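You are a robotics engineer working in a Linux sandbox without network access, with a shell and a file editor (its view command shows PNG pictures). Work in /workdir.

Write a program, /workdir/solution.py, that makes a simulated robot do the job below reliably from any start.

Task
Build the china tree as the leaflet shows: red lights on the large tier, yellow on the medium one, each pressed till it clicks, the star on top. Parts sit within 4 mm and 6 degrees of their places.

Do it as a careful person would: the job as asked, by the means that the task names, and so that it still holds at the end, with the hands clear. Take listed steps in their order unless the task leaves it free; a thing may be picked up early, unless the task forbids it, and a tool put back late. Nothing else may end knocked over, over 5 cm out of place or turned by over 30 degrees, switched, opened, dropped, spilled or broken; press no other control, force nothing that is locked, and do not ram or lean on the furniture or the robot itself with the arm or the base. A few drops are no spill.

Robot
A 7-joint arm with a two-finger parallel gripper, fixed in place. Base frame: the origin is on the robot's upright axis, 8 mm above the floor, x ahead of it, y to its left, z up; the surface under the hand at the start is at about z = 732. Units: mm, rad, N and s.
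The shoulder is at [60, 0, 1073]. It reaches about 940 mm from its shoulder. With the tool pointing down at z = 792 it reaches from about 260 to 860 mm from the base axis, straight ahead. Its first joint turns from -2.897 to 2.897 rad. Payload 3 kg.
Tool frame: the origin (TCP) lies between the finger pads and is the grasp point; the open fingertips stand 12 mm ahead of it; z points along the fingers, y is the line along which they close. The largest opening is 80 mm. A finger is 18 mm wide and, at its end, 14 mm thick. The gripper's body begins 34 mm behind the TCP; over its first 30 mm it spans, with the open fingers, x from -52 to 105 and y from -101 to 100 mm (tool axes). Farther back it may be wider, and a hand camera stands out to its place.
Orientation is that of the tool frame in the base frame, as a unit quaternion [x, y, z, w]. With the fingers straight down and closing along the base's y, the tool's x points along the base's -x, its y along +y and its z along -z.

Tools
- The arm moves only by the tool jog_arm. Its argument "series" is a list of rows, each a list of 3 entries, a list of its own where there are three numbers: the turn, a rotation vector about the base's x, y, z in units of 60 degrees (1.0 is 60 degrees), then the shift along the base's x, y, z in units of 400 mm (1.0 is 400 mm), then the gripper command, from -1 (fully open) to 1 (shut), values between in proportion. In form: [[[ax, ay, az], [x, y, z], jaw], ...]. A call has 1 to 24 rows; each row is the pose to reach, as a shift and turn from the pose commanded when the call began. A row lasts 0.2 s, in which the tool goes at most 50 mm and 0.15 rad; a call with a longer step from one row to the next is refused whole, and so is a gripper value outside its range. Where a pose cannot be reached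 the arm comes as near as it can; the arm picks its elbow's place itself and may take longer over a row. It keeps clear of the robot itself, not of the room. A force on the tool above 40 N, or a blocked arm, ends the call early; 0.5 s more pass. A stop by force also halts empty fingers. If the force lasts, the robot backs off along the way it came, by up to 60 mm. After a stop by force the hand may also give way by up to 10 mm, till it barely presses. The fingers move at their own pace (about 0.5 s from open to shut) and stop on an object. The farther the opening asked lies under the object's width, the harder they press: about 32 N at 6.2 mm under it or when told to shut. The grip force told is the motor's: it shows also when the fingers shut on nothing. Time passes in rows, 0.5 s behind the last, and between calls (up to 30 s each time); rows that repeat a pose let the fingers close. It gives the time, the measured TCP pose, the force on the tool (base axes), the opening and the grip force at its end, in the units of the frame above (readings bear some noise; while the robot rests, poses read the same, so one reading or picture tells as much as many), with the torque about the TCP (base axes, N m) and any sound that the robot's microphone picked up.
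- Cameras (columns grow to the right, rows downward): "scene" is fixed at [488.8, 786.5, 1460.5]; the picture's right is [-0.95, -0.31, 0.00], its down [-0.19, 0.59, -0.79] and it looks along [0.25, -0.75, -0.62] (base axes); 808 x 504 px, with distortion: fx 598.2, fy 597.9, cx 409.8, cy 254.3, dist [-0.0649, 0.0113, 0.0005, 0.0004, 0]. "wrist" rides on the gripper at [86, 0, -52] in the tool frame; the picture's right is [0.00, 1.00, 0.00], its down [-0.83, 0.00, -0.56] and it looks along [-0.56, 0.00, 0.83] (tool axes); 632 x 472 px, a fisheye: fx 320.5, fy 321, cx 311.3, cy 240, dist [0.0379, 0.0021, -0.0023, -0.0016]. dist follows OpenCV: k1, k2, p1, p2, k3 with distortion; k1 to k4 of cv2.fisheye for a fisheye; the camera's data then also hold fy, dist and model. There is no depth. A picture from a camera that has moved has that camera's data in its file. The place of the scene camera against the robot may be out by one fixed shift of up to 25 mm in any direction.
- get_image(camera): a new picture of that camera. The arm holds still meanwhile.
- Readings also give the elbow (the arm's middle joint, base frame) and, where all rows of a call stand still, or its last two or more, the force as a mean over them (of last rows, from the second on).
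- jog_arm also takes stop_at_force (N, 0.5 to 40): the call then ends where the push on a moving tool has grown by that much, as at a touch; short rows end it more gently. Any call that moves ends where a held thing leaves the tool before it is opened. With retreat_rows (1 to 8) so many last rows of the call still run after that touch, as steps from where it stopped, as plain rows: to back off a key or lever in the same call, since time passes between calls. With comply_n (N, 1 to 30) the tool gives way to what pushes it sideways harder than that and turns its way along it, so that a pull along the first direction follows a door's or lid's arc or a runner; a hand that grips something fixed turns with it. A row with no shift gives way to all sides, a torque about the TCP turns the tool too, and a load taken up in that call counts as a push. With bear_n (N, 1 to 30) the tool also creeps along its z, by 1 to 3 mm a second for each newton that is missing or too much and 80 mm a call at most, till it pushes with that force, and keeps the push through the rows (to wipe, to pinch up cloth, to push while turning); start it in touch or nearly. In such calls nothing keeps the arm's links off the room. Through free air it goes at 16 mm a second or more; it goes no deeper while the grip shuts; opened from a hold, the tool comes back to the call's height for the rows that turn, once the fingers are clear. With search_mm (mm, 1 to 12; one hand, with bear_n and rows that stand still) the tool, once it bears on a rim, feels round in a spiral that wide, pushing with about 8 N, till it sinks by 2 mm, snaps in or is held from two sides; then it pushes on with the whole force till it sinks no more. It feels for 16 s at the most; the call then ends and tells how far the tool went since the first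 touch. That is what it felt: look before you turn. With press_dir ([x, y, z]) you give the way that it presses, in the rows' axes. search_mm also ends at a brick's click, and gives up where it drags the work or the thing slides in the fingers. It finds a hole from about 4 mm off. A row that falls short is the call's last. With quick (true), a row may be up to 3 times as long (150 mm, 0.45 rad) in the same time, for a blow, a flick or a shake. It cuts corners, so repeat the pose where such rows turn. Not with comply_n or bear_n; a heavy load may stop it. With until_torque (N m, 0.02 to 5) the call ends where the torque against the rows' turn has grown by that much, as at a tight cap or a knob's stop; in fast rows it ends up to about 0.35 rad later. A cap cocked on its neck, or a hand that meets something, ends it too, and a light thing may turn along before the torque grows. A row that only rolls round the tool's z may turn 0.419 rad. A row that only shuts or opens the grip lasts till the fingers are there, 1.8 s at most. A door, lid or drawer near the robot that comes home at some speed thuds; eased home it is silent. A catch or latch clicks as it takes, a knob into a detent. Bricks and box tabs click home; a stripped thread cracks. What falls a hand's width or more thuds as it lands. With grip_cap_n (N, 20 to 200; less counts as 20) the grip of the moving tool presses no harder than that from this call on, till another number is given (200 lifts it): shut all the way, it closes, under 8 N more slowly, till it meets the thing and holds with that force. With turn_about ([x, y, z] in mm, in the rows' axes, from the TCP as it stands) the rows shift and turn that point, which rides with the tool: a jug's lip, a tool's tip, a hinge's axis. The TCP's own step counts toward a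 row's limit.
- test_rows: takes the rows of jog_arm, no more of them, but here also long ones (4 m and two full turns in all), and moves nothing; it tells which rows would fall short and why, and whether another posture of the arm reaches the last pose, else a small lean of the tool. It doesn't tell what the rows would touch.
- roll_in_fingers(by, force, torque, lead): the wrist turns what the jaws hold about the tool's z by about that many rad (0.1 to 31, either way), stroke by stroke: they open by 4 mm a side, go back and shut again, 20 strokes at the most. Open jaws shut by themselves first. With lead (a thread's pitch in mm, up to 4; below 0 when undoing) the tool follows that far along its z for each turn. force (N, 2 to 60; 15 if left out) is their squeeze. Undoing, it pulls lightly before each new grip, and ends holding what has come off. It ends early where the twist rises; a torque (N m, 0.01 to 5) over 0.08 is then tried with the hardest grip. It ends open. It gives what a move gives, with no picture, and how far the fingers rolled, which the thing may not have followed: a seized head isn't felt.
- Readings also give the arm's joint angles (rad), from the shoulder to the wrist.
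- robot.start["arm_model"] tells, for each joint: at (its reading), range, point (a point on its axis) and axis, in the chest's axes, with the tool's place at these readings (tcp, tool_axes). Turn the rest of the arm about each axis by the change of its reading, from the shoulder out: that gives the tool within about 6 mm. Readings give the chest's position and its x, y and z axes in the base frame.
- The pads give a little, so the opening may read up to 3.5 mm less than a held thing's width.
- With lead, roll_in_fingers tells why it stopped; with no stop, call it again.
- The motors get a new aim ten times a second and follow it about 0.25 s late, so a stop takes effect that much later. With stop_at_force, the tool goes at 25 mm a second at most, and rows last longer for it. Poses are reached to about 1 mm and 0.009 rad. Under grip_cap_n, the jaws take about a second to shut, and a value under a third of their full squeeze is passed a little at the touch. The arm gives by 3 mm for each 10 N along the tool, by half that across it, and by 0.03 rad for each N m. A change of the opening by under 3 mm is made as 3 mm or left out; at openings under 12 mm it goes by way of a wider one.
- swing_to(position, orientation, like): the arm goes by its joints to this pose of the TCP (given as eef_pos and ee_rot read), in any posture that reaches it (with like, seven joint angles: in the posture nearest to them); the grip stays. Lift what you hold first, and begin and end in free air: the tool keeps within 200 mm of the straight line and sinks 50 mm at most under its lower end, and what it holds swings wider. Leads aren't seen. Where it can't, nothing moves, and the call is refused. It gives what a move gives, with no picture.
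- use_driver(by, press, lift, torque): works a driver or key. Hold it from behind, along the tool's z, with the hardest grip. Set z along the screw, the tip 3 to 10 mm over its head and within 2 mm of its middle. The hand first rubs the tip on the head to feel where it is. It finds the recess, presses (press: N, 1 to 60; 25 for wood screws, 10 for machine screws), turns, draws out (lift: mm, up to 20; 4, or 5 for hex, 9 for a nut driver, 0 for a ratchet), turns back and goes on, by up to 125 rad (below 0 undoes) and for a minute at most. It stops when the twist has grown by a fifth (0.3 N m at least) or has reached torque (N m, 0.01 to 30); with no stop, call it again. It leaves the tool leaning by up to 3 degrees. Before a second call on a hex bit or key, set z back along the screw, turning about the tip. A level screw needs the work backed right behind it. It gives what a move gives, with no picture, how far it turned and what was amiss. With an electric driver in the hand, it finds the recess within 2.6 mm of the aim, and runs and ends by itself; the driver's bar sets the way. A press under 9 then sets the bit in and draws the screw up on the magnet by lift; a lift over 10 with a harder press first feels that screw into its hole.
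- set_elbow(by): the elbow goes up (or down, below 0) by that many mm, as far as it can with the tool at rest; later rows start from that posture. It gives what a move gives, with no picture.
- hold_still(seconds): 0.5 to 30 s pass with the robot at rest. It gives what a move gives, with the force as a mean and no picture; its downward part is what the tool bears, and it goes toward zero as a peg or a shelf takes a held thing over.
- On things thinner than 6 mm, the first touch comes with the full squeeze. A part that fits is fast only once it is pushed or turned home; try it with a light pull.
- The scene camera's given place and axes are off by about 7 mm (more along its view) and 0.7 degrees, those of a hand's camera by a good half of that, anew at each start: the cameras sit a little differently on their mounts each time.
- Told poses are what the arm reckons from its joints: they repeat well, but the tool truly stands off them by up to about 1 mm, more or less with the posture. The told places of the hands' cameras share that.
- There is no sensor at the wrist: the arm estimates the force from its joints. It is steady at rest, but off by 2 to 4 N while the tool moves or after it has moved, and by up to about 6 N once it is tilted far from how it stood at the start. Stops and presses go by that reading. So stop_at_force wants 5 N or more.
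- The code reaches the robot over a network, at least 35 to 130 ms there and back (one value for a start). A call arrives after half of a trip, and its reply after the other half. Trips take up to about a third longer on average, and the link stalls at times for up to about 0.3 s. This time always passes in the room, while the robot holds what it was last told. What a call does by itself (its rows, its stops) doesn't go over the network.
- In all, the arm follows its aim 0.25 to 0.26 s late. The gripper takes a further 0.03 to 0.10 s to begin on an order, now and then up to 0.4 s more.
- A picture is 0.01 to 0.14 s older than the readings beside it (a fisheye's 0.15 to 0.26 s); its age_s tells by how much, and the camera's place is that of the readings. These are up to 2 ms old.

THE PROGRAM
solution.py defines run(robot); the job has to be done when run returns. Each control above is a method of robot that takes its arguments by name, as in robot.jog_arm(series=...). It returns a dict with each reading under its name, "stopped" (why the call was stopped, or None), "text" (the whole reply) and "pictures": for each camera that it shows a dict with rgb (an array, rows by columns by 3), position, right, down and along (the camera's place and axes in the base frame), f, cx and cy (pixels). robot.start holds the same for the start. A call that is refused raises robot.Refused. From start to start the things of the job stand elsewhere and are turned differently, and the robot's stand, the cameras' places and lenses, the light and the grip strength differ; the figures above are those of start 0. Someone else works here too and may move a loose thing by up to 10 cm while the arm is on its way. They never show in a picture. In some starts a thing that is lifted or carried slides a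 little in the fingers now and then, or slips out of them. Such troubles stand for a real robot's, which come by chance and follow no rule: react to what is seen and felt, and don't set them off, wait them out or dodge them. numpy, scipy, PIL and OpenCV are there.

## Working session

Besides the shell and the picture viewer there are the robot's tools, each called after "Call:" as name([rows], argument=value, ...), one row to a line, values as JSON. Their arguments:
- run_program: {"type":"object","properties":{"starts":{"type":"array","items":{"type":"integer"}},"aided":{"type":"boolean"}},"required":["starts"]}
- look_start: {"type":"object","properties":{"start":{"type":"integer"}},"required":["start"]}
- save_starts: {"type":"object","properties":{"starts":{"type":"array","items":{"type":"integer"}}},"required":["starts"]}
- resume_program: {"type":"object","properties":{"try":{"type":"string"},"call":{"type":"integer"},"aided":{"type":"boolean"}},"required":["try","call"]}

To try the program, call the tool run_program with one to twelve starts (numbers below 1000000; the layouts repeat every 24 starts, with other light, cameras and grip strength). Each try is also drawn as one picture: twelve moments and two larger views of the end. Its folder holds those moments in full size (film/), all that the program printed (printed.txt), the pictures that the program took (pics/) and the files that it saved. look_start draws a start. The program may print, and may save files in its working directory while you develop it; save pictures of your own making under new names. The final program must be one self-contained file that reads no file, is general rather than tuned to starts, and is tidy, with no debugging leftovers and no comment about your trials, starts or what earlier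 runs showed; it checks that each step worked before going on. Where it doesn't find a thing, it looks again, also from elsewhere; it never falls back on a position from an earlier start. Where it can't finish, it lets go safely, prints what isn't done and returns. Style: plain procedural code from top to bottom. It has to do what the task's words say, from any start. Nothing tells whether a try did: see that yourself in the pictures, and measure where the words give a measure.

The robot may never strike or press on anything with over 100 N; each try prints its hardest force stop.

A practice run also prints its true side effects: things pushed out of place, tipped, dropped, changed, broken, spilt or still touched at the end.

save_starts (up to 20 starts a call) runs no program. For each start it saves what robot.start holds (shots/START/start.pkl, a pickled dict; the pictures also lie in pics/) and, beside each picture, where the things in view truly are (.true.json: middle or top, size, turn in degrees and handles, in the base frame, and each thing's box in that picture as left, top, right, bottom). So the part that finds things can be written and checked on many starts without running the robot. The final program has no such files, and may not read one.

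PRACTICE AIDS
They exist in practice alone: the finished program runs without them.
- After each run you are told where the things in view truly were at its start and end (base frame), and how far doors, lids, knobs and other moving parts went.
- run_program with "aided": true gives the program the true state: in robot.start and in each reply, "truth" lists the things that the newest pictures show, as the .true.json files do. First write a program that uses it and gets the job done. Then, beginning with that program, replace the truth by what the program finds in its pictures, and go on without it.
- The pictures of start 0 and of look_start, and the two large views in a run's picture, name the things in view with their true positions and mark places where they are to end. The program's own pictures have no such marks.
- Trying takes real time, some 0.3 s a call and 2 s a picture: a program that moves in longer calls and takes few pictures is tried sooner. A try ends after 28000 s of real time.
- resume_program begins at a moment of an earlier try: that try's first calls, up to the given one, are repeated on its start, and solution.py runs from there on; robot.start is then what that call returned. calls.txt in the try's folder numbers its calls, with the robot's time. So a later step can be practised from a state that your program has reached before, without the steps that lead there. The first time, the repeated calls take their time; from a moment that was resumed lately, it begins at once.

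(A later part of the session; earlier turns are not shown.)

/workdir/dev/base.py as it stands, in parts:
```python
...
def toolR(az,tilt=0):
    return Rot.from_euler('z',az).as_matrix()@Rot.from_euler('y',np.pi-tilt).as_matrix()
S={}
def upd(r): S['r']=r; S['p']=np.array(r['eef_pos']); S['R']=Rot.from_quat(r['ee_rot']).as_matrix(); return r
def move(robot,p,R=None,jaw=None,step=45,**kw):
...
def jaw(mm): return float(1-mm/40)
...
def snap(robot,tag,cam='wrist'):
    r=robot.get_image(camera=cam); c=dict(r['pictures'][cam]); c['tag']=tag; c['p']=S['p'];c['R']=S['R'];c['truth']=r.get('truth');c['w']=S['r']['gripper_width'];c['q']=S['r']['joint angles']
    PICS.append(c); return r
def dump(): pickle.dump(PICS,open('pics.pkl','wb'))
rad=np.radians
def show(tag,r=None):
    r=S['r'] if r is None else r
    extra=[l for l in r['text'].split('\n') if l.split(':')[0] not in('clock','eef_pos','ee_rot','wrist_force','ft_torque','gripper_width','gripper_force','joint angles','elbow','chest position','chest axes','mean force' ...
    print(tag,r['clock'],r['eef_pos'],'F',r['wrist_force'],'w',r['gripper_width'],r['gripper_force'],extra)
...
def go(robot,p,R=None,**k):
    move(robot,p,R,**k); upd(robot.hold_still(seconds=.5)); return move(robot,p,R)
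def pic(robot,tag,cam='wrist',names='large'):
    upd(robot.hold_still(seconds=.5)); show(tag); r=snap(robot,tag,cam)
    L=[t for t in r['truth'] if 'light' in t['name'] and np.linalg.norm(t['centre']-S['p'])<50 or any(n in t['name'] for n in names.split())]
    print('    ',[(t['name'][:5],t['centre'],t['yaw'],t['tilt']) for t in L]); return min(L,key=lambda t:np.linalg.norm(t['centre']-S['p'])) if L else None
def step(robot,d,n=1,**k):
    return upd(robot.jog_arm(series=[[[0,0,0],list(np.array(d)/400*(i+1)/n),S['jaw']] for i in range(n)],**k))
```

```bash
cd /workdir; head -22 runs/008*/printed.txt
```

```text
push 120.9 [582.6, 80.4, 811.1] F [-1.2, 0.9, 0.8] w 11.2 32.0 []
push 121.7 [582.5, 80.1, 810.2] F [-1.5, 0.9, 0.5] w 10.9 31.9 []
push 122.5 [582.3, 80.2, 809.9] F [-2.1, 0.8, 2.9] w 11.2 31.6 []
push 123.3 [582.0, 80.4, 808.7] F [-2.2, 0.5, 0.8] w 11.2 32.2 []
p 124.3 [582.0, 80.4, 808.8] F [-2.5, 0.8, 0.3] w 10.9 32.3 []
     [('china', [677.0, 57.0, 776.0], -90.0, 0), ('large', [677.0, 57.0, 805.0], 29.0, 0), ('yello', [591.0, 81.0, 807.0], -174.0, 0)]
push 125.2 [582.4, 80.5, 807.2] F [-1.7, 0.6, 0.8] w 11.2 32.5 []
push 126.0 [582.2, 80.3, 806.2] F [-1.2, 0.4, 0.7] w 11.2 32.5 []
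push 126.7 [582.1, 80.3, 805.0] F [-1.5, 0.5, 0.5] w 11.2 32.0 []
push 127.5 [582.4, 80.4, 804.2] F [-1.9, 1.0, 0.7] w 11.2 32.0 []
p 128.6 [582.4, 80.4, 804.2] F [-1.9, 0.9, 0.6] w 10.9 32.0 []
     [('china', [677.0, 57.0, 776.0], -90.0, 0), ('large', [677.0, 57.0, 805.0], 29.0, 0), ('yello', [591.0, 81.0, 802.0], -174.0, 0)]
push 129.4 [581.9, 80.6, 803.4] F [-2.4, 1.3, 1.7] w 11.2 31.5 []
push 130.2 [581.6, 80.5, 802.9] F [-3.1, 0.7, 3.2] w 11.2 31.8 []
push 131.0 [582.0, 80.7, 802.9] F [-4.5, 1.5, 6.5] w 11.2 32.2 []
push 131.8 [581.5, 80.5, 801.8] F [-3.7, 1.6, 6.3] w 11.2 32.3 []
p 132.8 [581.5, 80.5, 801.7] F [-3.9, 1.6, 6.3] w 10.9 31.3 []
     [('china', [677.0, 57.0, 776.0], -90.0, 0), ('large', [676.0, 57.0, 807.0], 29.0, 1), ('yello', [591.0, 81.0, 800.0], -173.0, 1)]
push 133.7 [581.4, 80.9, 801.1] F [-5.9, 0.6, 7.1] w 11.2 32.2 []
push 134.5 [581.1, 81.1, 800.6] F [-6.3, 0.7, 7.2] w 11.2 31.9 []
push 135.3 [580.8, 81.1, 799.9] F [-6.5, 0.6, 7.2] w 11.2 32.1 []
push 136.0 [580.7, 81.1, 799.0] F [-6.4, 0.8, 7.2] w 11.2 32.3 []
```

```bash
cd /workdir; grep -n -E "128.6" runs/008_start0/calls.txt; cat dev/base.py > solution.py; cat >> solution.py <<'E'
def run(robot):
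    upd(robot.hold_still(seconds=.5)); S['jaw']=1
    step(robot,[0,0,-3]); step(robot,[0,0,-8],8)
    move(robot,S['p'],jaw=jaw(25)); move(robot,S['p']+[0,0,50]); pic(robot,'free',names='large yellow')
    R=toolR(rad(-15)); go(robot,[591.3,80.8,850],R); go(robot,[591.3,80.8,807],R); move(robot,S['p'],jaw=1); pic(robot,'regrip')
    move(robot,S['p']+[0,0,70]); move(robot,[638.8,-122.8,870],toolR(0)); go(robot,[638.8,-122.8,785],toolR(0)); pic(robot,'over',names='medium')
    step(robot,[0,0,-4])
    for k in range(22):
        step(robot,[0,0,-1]); show('push')
        if S['r']['wrist_force'][2]>27: break
    pic(robot,'p',names='medium')
    for k in range(8):
        step(robot,[0,0,2]); show('pull')
        if S['r']['wrist_force'][2]<-8: break
    pic(robot,'p',names='medium')
    dump()
E
```

```text
121:121 128.6 s hold_still
```

Call:
resume_program(try="007_start0", call=108, aided=true)

```text
start 0: the program ran to its end; ended at 167 s after 58 calls; force stops 0; side effects: ct yellow1 is still touched; picture: runs/009_start0/film.png
truly, at the start (base frame, mm): china tree plinth middle [677.0, 57.0, 776.0], turned -90.0 degrees; large tree tier middle [680.0, 318.0, 771.0], turned 12.0 degrees; medium tree tier middle [701.0, -122.0, 769.0], turned -89.0 degrees; small tree tier middle [680.0, -352.0, 774.0], turned -41.0 degrees; tree star middle [542.0, -241.0, 773.0], turned -95.0 degrees; red tree light middle [512.0, -334.0, 738.0], turned 40.0 degrees; red tree light middle [868.0, -222.0, 738.0], turned 155.0 degrees; red tree light middle [406.0, -123.0, 738.0], turned -153.0 degrees; red tree light middle [537.0, 87.0, 738.0], turned 133.0 degrees; yellow tree light middle [824.0, 62.0, 738.0], turned -166.0 degrees; yellow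 tree light middle [472.0, 16.0, 738.0], turned -60.0 degrees; yellow tree light middle [558.0, 146.0, 738.0], turned -128.0 degrees; yellow tree light middle [443.0, -277.0, 738.0], turned 172.0 degrees; drilled teak block middle [549.0, -159.0, 742.0], turned -95.0 degrees
truly, at the end (base frame, mm): china tree plinth middle [677.0, 57.0, 776.0], turned -90.0 degrees; large tree tier middle [677.0, 57.0, 805.0], turned 29.0 degrees; medium tree tier middle [701.0, -122.0, 772.0], turned -89.0 degrees; small tree tier middle [680.0, -352.0, 774.0], turned -41.0 degrees; tree star middle [542.0, -241.0, 773.0], turned -95.0 degrees; red tree light middle [512.0, -334.0, 738.0], turned 40.0 degrees; red tree light middle [868.0, -222.0, 738.0], turned 155.0 degrees; red tree light middle [406.0, -123.0, 738.0], turned -153.0 degrees; red tree light middle [537.0, 87.0, 738.0], turned 133.0 degrees; yellow tree light middle [824.0, 62.0, 738.0], turned -166.0 degrees; yellow tree light middle [638.0, -123.0, 771.0], turned -162.0 degrees; yellow tree light middle [558.0, 146.0, 738.0], turned -128.0 degrees; yellow tree light middle [443.0, -277.0, 738.0], turned 172.0 degrees; drilled teak block middle [549.0, -159.0, 742.0], turned -95.0 degrees; christmas card middle [976.0, -291.0, 800.0], turned -100.0 degrees
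 []
     [('mediu', [701.0, -122.0, 769.0], -89.0, 0), ('yello', [640.0, -122.0, 777.0], -160.0, 0)]
push 142.1 [638.5, -123.5, 780.6] F [-0.8, 0.2, 1.4] w 11.2 31.5 []
push 142.8 [638.4, -123.3, 779.5] F [-0.4, 0.4, 2.0] w 11.2 31.5 []
push 143.6 [638.4, -123.4, 778.8] F [-0.4, 0.4, 2.4] w 11.2 32.4 []
push 144.4 [638.3, -123.3, 777.9] F [-1.2, 0.1, 3.2] w 11.2 32.0 []
push 145.2 [638.5, -123.4, 777.2] F [-2.1, 0.1, 4.0] w 11.2 32.5 []
push 145.9 [638.5, -123.4, 776.9] F [-2.4, 0.2, 4.7] w 11.2 31.8 []
push 146.7 [638.5, -123.3, 776.0] F [-2.2, 0.2, 4.8] w 11.2 31.9 []
push 147.5 [638.6, -123.4, 774.7] F [-2.4, 0.4, 4.8] w 11.2 31.7 []
push 148.3 [638.6, -123.4, 774.4] F [-2.1, 0.4, 4.7] w 11.2 32.2 []
push 149.1 [638.5, -123.4, 773.0] F [-2.0, -0.1, 5.0] w 11.2 32.1 ['heard: snap']
push 149.8 [638.6, -123.4, 772.6] F [-2.9, 0.2, 6.9] w 11.2 31.4 []
push 150.6 [638.6, -123.4, 772.6] F [-3.4, 0.1, 7.8] w 11.2 32.3 []
push 151.4 [638.6, -123.4, 772.6] F [-4.1, 0.1, 10.0] w 11.2 32.1 []
push 152.1 [638.7, -123.4, 772.6] F [-5.0, 0.2, 12.1] w 11.2 31.9 []
push 152.9 [638.7, -123.4, 772.6] F [-5.7, 0.0, 14.5] w 11.2 31.7 []
push 153.7 [638.7, -123.4, 772.6] F [-6.5, -0.1, 16.8] w 11.2 31.6 []
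push 154.5 [638.7, -123.4, 772.6] F [-7.1, 0.0, 18.9] w 11.2 32.1 []
push 155.3 [639.0, -123.3, 771.9] F [-7.2, 0.1, 19.9] w 11.2 31.9 []
push 156.0 [639.4, -123.5, 770.8] F [-6.9, 0.5, 20.8] w 11.2 32.3 []
push 156.8 [639.5, -123.1, 769.9] F [-4.8, 0.7, 21.1] w 11.2 31.8 []
push 157.6 [639.5, -123.4, 769.3] F [-4.7, 1.1, 21.8] w 11.2 32.2 []
push 158.3 [639.5, -123.4, 769.2] F [-4.1, -0.8, 22.7] w 11.2 31.9 []
p 159.5 [639.5, -123.4, 769.2] F [-4.1, -0.6, 22.6] w 11.2 31.9 []
     [('mediu', [701.0, -122.0, 769.0], -89.0, 0), ('yello', [639.0, -123.0, 765.0], -162.0, 0)]
pull 160.3 [639.5, -123.4, 769.1] F [-2.6, -0.7, 18.2] w 11.2 31.8 []
pull 161.1 [639.5, -123.4, 769.1] F [-1.1, -0.6, 13.8] w 11.2 31.8 []
pull 161.9 [639.5, -123.4, 769.1] F [0.3, -0.3, 9.3] w 11.2 31.7 []
pull 162.7 [639.2, -123.3, 769.2] F [1.0, -0.1, 5.0] w 11.2 32.0 []
pull 163.4 [638.2, -123.5, 769.5] F [0.0, 0.9, 0.5] w 11.2 31.9 []
pull 164.2 [637.9, -123.6, 770.7] F [-1.2, 1.3, -0.4] w 11.2 31.9 []
pull 165.0 [638.3, -123.6, 772.6] F [-1.2, 1.4, -0.5] w 11.2 31.7 []
pull 165.8 [638.1, -123.3, 774.9] F [-1.4, 1.2, -0.4] w 11.2 31.9 []
p 166.8 [638.1, -123.3, 774.9] F [-1.2, 1.2, -0.4] w 11.2 31.6 []
     [('mediu', [701.0, -122.0, 772.0], -89.0, 2), ('yello', [638.0, -123.0, 771.0], -162.0, 0)]
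```

```bash
cd /workdir; head -14 runs/009*/printed.txt
```

```text
free 125.3 [582.5, 80.1, 854.2] F [-1.1, 1.2, 0.2] w 25.0 0.1 []
     [('large', [677.0, 57.0, 805.0], 29.0, 0), ('yello', [824.0, 62.0, 738.0], -166.0, 90), ('yello', [592.0, 81.0, 799.0], -174.0, 0), ('yello', [558.0, 146.0, 738.0], -128.0, 90)]
regrip 133.8 [591.4, 80.7, 806.5] F [-1.5, -1.2, 1.1] w 11.2 32.1 []
     [('large', [677.0, 57.0, 805.0], 29.0, 0), ('yello', [592.0, 81.0, 799.0], -175.0, 0)]
over 140.3 [638.9, -122.5, 784.5] F [-0.4, 0.5, 1.2] w 11.2 31.0 []
     [('mediu', [701.0, -122.0, 769.0], -89.0, 0), ('yello', [640.0, -122.0, 777.0], -160.0, 0)]
push 142.1 [638.5, -123.5, 780.6] F [-0.8, 0.2, 1.4] w 11.2 31.5 []
push 142.8 [638.4, -123.3, 779.5] F [-0.4, 0.4, 2.0] w 11.2 31.5 []
push 143.6 [638.4, -123.4, 778.8] F [-0.4, 0.4, 2.4] w 11.2 32.4 []
push 144.4 [638.3, -123.3, 777.9] F [-1.2, 0.1, 3.2] w 11.2 32.0 []
push 145.2 [638.5, -123.4, 777.2] F [-2.1, 0.1, 4.0] w 11.2 32.5 []
push 145.9 [638.5, -123.4, 776.9] F [-2.4, 0.2, 4.7] w 11.2 31.8 []
push 146.7 [638.5, -123.3, 776.0] F [-2.2, 0.2, 4.8] w 11.2 31.9 []
push 147.5 [638.6, -123.4, 774.7] F [-2.4, 0.4, 4.8] w 11.2 31.7 []
```

```bash
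cd /workdir; cat dev/base.py > solution.py; cat >> solution.py <<'E'
def run(robot):
    upd(robot.hold_still(seconds=.5)); S['jaw']=1
    step(robot,[0,0,-3]); step(robot,[0,0,-8],8); show('in')
    move(robot,S['p'],jaw=jaw(25)); show('open'); move(robot,S['p']+[0,0,50]); show('up'); pic(robot,'free',names='large yellow')
    R=toolR(rad(-15)); go(robot,[591.3,80.8,850],R,jaw=1); go(robot,[591.3,80.8,832]+R[:,1]*5,R);  pic(robot,'over')
    for k in range(22):
        step(robot,[0,0,-.5]); show('push')
        if k%6==5: pic(robot,'p',names='large plinth')
    pic(robot,'p')
    step(robot,[0,0,20],10); pic(robot,'p')
    move(robot,[591,80,900],toolR(0),jaw=-1);go(robot,[677,56.7,900]);go(robot,[677,56.7,837]); move(robot,S['p'],jaw=1); show('grip'); step(robot,[0,0,4]); show('lift')
    p=S['p'].copy()
    for k in range(9):
        move(robot,p,toolR(rad(10*k+10))); show('turn')
    pic(robot,'p',names='large plinth')
    move(robot,p,toolR(rad(-60))); show('turn');pic(robot,'p',names='large plinth')
    for k in range(9):
        step(robot,[-1,0,0]); show('drag')
    pic(robot,'p',names='large plinth')
    for k in range(12):
        step(robot,[1,0,0]); show('drag')
    pic(robot,'p',names='large plinth')
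    dump()
E
```

```text
(no output)
```

Call:
resume_program(try="007_start0", call=108, aided=true)

```text
start 0: the program ran to its end; ended at 202 s after 96 calls; force stops 0; side effects: ct large is still touched; picture: runs/010_start0/film.png
truly, at the start (base frame, mm): china tree plinth middle [677.0, 57.0, 776.0], turned -90.0 degrees; large tree tier middle [680.0, 318.0, 771.0], turned 12.0 degrees; medium tree tier middle [701.0, -122.0, 769.0], turned -89.0 degrees; small tree tier middle [680.0, -352.0, 774.0], turned -41.0 degrees; tree star middle [542.0, -241.0, 773.0], turned -95.0 degrees; red tree light middle [512.0, -334.0, 738.0], turned 40.0 degrees; red tree light middle [868.0, -222.0, 738.0], turned 155.0 degrees; red tree light middle [406.0, -123.0, 738.0], turned -153.0 degrees; red tree light middle [537.0, 87.0, 738.0], turned 133.0 degrees; yellow tree light middle [824.0, 62.0, 738.0], turned -166.0 degrees; yellow tree light middle [472.0, 16.0, 738.0], turned -60.0 degrees; yellow tree light middle [558.0, 146.0, 738.0], turned -128.0 degrees; yellow tree light middle [443.0, -277.0, 738.0], turned 172.0 degrees; drilled teak block middle [549.0, -159.0, 742.0], turned -95.0 degrees
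truly, at the end (base frame, mm): china tree plinth middle [676.0, 56.0, 776.0], turned -90.0 degrees; large tree tier middle [678.0, 56.0, 807.0], turned -28.0 degrees; medium tree tier middle [701.0, -122.0, 769.0], turned -89.0 degrees; small tree tier middle [680.0, -352.0, 774.0], turned -41.0 degrees; tree star middle [542.0, -241.0, 773.0], turned -95.0 degrees; red tree light middle [512.0, -334.0, 738.0], turned 40.0 degrees; red tree light middle [868.0, -222.0, 738.0], turned 155.0 degrees; red tree light middle [406.0, -123.0, 738.0], turned -153.0 degrees; red tree light middle [537.0, 87.0, 738.0], turned 133.0 degrees; yellow tree light middle [824.0, 62.0, 738.0], turned -166.0 degrees; yellow tree light middle [652.0, 142.0, 804.0], turned 172.0 degrees; yellow tree light middle [558.0, 146.0, 738.0], turned -128.0 degrees; yellow tree light middle [443.0, -277.0, 738.0], turned 172.0 degrees; drilled teak block middle [549.0, -159.0, 742.0], turned -95.0 degrees; china tree leaflet middle [977.0, 254.0, 865.0], turned -93.0 degrees
turn 171.2 [676.6, 55.7, 839.8] F [-1.7, 2.5, -3.3] w 53.4 32.1 []
turn 172.2 [677.1, 55.9, 840.1] F [-3.0, 1.5, -3.0] w 53.4 32.1 []
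turn 173.2 [677.6, 56.7, 840.6] F [-3.2, 0.9, -3.2] w 53.4 31.9 []
turn 174.4 [677.3, 56.6, 840.3] F [-1.7, 0.0, -2.5] w 53.4 31.6 []
turn 175.3 [677.5, 55.5, 839.8] F [-1.9, 1.1, -2.3] w 53.4 32.0 []
turn 176.3 [677.2, 56.6, 840.2] F [-1.2, -0.5, -2.9] w 53.4 32.0 []
p 177.4 [677.2, 56.5, 840.1] F [-1.3, -0.6, -2.9] w 53.4 32.1 []
     [('china', [677.0, 57.0, 776.0], -90.0, 0), ('large', [678.0, 57.0, 808.0], 120.0, 1)]
turn 181.8 [678.1, 56.1, 839.6] F [-0.8, 0.0, -3.4] w 53.4 31.6 []
p 182.9 [678.2, 56.2, 839.5] F [-0.5, -0.1, -3.4] w 53.4 31.9 []
     [('china', [677.0, 57.0, 776.0], -90.0, 0), ('large', [678.0, 57.0, 807.0], -30.0, 0)]
drag 183.8 [676.8, 56.0, 839.5] F [0.5, -0.1, -3.4] w 53.4 32.4 []
drag 184.6 [676.1, 56.3, 839.4] F [1.2, -0.5, -3.5] w 53.4 32.4 []
drag 185.3 [675.3, 56.5, 840.0] F [2.3, 0.4, -2.6] w 53.4 31.7 []
drag 186.1 [674.3, 56.7, 839.9] F [2.8, 1.0, -3.0] w 53.4 31.8 []
drag 186.9 [673.3, 56.9, 839.8] F [4.3, 2.5, -3.5] w 53.4 31.7 []
drag 187.7 [672.7, 56.8, 840.1] F [5.0, 2.7, -3.7] w 53.4 32.1 []
drag 188.4 [671.6, 56.7, 840.3] F [4.6, 2.7, -4.1] w 53.4 31.8 []
drag 189.2 [671.0, 56.8, 840.5] F [5.1, 2.5, -4.3] w 53.4 32.0 []
drag 190.0 [670.9, 56.7, 840.5] F [6.7, 2.5, -3.3] w 53.4 31.9 []
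p 191.0 [670.9, 56.7, 840.5] F [6.4, 2.4, -3.1] w 53.4 30.9 []
     [('china', [674.0, 55.0, 776.0], -90.0, 0), ('large', [672.0, 56.0, 808.0], -29.0, 3)]
drag 191.9 [671.1, 56.8, 840.5] F [4.4, 2.0, -2.5] w 53.4 31.3 []
drag 192.7 [671.1, 56.8, 840.5] F [4.4, 2.0, -2.7] w 53.4 31.4 []
drag 193.5 [672.0, 56.5, 839.8] F [1.6, 0.3, -2.7] w 53.4 31.8 []
drag 194.2 [672.6, 56.2, 839.8] F [-0.1, 0.5, -3.7] w 53.4 31.5 []
drag 195.0 [673.6, 56.4, 839.5] F [-0.4, 0.2, -4.1] w 53.4 31.1 []
drag 195.8 [674.6, 56.0, 839.2] F [-1.9, -0.2, -3.8] w 53.4 31.6 []
drag 196.5 [675.7, 55.9, 839.8] F [-3.2, -0.8, -3.5] w 53.4 31.4 []
drag 197.3 [676.0, 55.7, 839.6] F [-3.2, -1.1, -3.4] w 53.1 31.5 []
drag 198.1 [676.4, 55.1, 839.4] F [-4.7, -1.2, -3.8] w 53.1 31.5 []
drag 198.8 [677.4, 54.9, 839.6] F [-4.3, -2.2, -2.0] w 53.1 31.4 []
drag 199.6 [678.3, 54.7, 839.9] F [-5.9, -2.5, -0.9] w 53.1 31.8 []
drag 200.4 [679.5, 55.1, 840.1] F [-5.4, -3.5, -1.3] w 53.1 31.3 []
p 201.5 [679.5, 55.1, 840.1] F [-5.3, -3.6, -1.5] w 53.1 30.9 []
     [('china', [676.0, 56.0, 776.0], -90.0, 0), ('large', [678.0, 56.0, 807.0], -28.0, 2)]
```

```bash
cd /workdir; head -52 runs/010*/printed.txt
```

```text
in 122.3 [582.7, 80.6, 804.2] F [-2.3, 1.6, 0.5] w 11.2 32.0 []
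open 123.3 [582.7, 80.6, 804.3] F [-2.3, 1.6, 0.6] w 25.0 0.0 []
up 124.3 [582.4, 79.9, 854.6] F [-1.0, 1.4, 0.0] w 25.0 0.1 []
free 125.3 [582.5, 80.1, 854.2] F [-1.1, 1.2, 0.2] w 25.0 0.1 []
     [('large', [677.0, 57.0, 805.0], 29.0, 0), ('yello', [824.0, 62.0, 738.0], -166.0, 90), ('yello', [592.0, 81.0, 799.0], -174.0, 0), ('yello', [558.0, 146.0, 738.0], -128.0, 90)]
over 132.7 [592.8, 85.5, 832.4] F [-1.9, -0.5, 0.9] w 0.0 24.7 []
     [('large', [677.0, 57.0, 805.0], 29.0, 0), ('yello', [592.0, 81.0, 799.0], -174.0, 0)]
push 133.6 [592.8, 85.5, 831.5] F [-1.2, -0.4, 0.4] w 0.0 24.8 []
push 134.3 [592.8, 85.5, 831.5] F [-1.2, -0.5, 0.3] w 0.0 24.5 []
push 135.1 [592.8, 85.5, 830.2] F [-1.3, -0.3, 0.6] w 0.0 24.2 []
push 135.9 [592.8, 85.5, 830.2] F [-1.3, -0.3, 0.5] w 0.0 24.4 []
push 136.7 [592.8, 85.6, 829.5] F [-1.2, -0.3, 1.4] w 0.0 24.6 []
push 137.4 [592.8, 85.5, 829.4] F [-1.5, -0.6, 3.4] w 0.0 24.6 []
p 138.5 [592.8, 85.5, 829.4] F [-1.6, -0.3, 3.3] w 0.0 24.3 []
     [('china', [677.0, 57.0, 776.0], -90.0, 0), ('large', [677.0, 57.0, 805.0], 29.0, 0), ('yello', [592.0, 81.0, 799.0], -174.0, 0)]
push 139.4 [592.8, 85.5, 829.4] F [-1.5, -0.5, 3.2] w 0.0 24.4 []
push 140.2 [592.8, 85.5, 829.4] F [-1.9, -0.3, 5.9] w 0.0 24.7 []
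push 140.9 [592.8, 85.5, 829.4] F [-1.9, 0.0, 5.7] w 0.0 23.6 []
push 141.7 [592.7, 85.7, 829.1] F [-2.6, -0.2, 7.9] w 0.0 24.9 []
push 142.5 [592.8, 85.6, 829.2] F [-2.5, -0.2, 7.8] w 0.0 25.0 []
push 143.3 [592.8, 85.7, 829.2] F [-2.5, -0.2, 7.9] w 0.0 24.1 []
p 144.3 [592.8, 85.7, 829.2] F [-2.4, -0.1, 7.8] w 0.0 24.5 []
     [('china', [677.0, 57.0, 776.0], -90.0, 0), ('large', [677.0, 57.0, 806.0], 29.0, 0), ('yello', [592.0, 81.0, 799.0], -174.0, 0)]
push 145.2 [592.6, 85.6, 828.2] F [-2.9, -0.4, 7.5] w 0.0 24.3 []
push 146.0 [592.6, 85.6, 828.2] F [-2.9, -0.3, 7.4] w 0.0 24.4 []
push 146.8 [592.6, 85.3, 827.8] F [-4.0, 0.6, 8.9] w 0.0 25.0 []
push 147.5 [592.3, 85.9, 827.3] F [-4.4, 0.1, 9.1] w 0.0 24.6 []
push 148.3 [592.4, 85.9, 827.1] F [-4.1, 0.1, 8.7] w 0.0 24.3 []
push 149.1 [592.3, 85.7, 826.8] F [-4.5, 0.8, 9.4] w 0.0 24.4 []
p 150.1 [592.5, 85.7, 826.9] F [-4.3, 0.8, 9.1] w 0.0 24.7 []
     [('china', [677.0, 57.0, 776.0], -90.0, 0), ('large', [674.0, 57.0, 810.0], 29.0, 6), ('yello', [591.0, 81.0, 796.0], -174.0, 3)]
push 151.0 [592.4, 85.7, 826.7] F [-4.8, 1.0, 9.8] w 0.0 24.3 []
push 151.8 [592.1, 86.0, 825.9] F [-6.2, 0.3, 11.5] w 0.0 24.5 []
push 152.5 [592.5, 86.1, 826.0] F [-5.7, 0.1, 10.9] w 0.0 24.7 []
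push 153.3 [591.7, 86.2, 825.2] F [-6.2, 0.5, 11.8] w 0.0 24.3 []
p 154.5 [591.7, 86.1, 825.0] F [-5.9, 0.5, 11.6] w 0.0 24.6 []
     [('large', [671.0, 58.0, 813.0], 29.0, 9), ('yello', [590.0, 81.0, 795.0], -174.0, 3)]
p 158.2 [593.0, 85.3, 840.8] F [-1.2, 0.0, 0.6] w 0.0 24.7 []
     [('large', [677.0, 57.0, 805.0], 29.0, 0), ('yello', [592.0, 81.0, 799.0], -174.0, 0)]
grip 166.6 [677.3, 56.2, 837.4] F [-2.2, -0.3, 4.5] w 53.4 31.6 []
lift 167.3 [677.3, 56.2, 840.1] F [-0.7, -0.1, -3.3] w 53.4 31.2 []
turn 168.3 [677.3, 56.5, 839.7] F [-2.1, 0.9, -2.7] w 53.4 32.3 []
turn 169.3 [677.3, 56.3, 840.6] F [-0.9, 1.7, -2.3] w 53.4 31.9 []
turn 170.3 [677.3, 56.1, 840.2] F [-0.7, 2.1, -3.2] w 53.4 31.5 []
turn 171.2 [676.6, 55.7, 839.8] F [-1.7, 2.5, -3.3] w 53.4 32.1 []
turn 172.2 [677.1, 55.9, 840.1] F [-3.0, 1.5, -3.0] w 53.4 32.1 []
turn 173.2 [677.6, 56.7, 840.6] F [-3.2, 0.9, -3.2] w 53.4 31.9 []
turn 174.4 [677.3, 56.6, 840.3] F [-1.7, 0.0, -2.5] w 53.4 31.6 []
turn 175.3 [677.5, 55.5, 839.8] F [-1.9, 1.1, -2.3] w 53.4 32.0 []
turn 176.3 [677.2, 56.6, 840.2] F [-1.2, -0.5, -2.9] w 53.4 32.0 []
p 177.4 [677.2, 56.5, 840.1] F [-1.3, -0.6, -2.9] w 53.4 32.1 []
     [('china', [677.0, 57.0, 776.0], -90.0, 0), ('large', [678.0, 57.0, 808.0], 120.0, 1)]
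```

```bash
cd /workdir; cat dev/base.py > solution.py; cat >> solution.py <<'E'
d=lambda a:np.array([np.cos(rad(a)),np.sin(rad(a)),0])
def find(robot,n,near):
    upd(robot.hold_still(seconds=.5))
    return min([t for t in snap(robot,n)['truth'] if n in t['name']],key=lambda t:np.linalg.norm(np.array(t['centre'][:2])-near[:2]))
def run(robot):
    upd(robot.start); S['jaw']=-1; Z=732.4; UP=np.array([0,0,1.])
    print([(t['name'][:3],t['centre']) for t in robot.start['truth']][:7], S['p'])
    move(robot,[450,0,1000],toolR(0)); upd(robot.swing_to(position=[500,100,950],orientation=[0,1,0,0],like=[.2,0,0,2.5,0,.6,.2]))
    for name,c,az,turn,gz,col,lp,la,rs in(('large',[680,318],0,33,70,'red',[406,-123],-153,89.3),('medium',[701,-122],0,-1,66,'yellow',[472,16],-60,62.4)):
        move(robot,[*c,930],toolR(rad(az)),jaw=-1); c=find(robot,name,c)['centre'][:2]
        go(robot,[*c,Z+gz]); move(robot,S['p'],jaw=1); show('grip'); move(robot,[*c,930],step=20); show('lift')
        go(robot,[677,57,930],toolR(rad(az+turn)),step=25); show('over'); move(robot,[677,57,815],step=5,stop_at_force=8); show('down')
        move(robot,S['p'],jaw=-1); move(robot,S['p']+UP*50); T=find(robot,name,S['p']); print(T)
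        move(robot,[*lp,930],toolR(0),jaw=jaw(30)); fl=180 if abs(la)>100 else 0; move(robot,[*lp,800],toolR(rad(la+fl))); t=find(robot,col,S['p'])
        go(robot,[*t['centre'][:2],Z+13.5]); move(robot,S['p'],jaw=1); show('grip'); move(robot,S['p']+UP*30)
        move(robot,[400,200,780],toolR(rad(90+fl))); go(robot,[400,200,Z+14]); show('lay'); move(robot,S['p'],jaw=jaw(30)); move(robot,S['p']+UP*60); move(robot,S['p'],toolR(0)); move(robot,S['p'],toolR(rad(90)))
        R=toolR(rad(90),rad(-45)); move(robot,S['p'],R); t=find(robot,col,S['p'])
        p=t['centre']+d(90)*5; p[2]=Z+15.8
        go(robot,p+UP*10,R); move(robot,p-UP*4,R,step=1,stop_at_force=5); move(robot,S['p'],jaw=1); show('grip'); move(robot,S['p']+UP*170); t=find(robot,col,S['p'])
        g=S['R'].T@(t['centre']-S['p']); g[1]=0
        R=toolR(0,rad(45)); sock=np.array([*T['centre'][:2],T['foot_top_z'][0]+24])+rs*d(180+(T['yaw']+22.5)%45-22.5)
        p=sock+UP*18.5-R@g
        go(robot,p+UP*60,R); go(robot,p+UP*4,R); pic(robot,'h4',names=name)
        for k in range(20):
            r=step(robot,[0,0,-1])
            if k>9: show('push')
            if 'heard' in r: break
        pic(robot,'in',names='tier')
        move(robot,S['p'],jaw=jaw(30)); move(robot,S['p']+UP*100); move(robot,S['p'],toolR(0))
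    dump()
E
```

```text
(no output)
```

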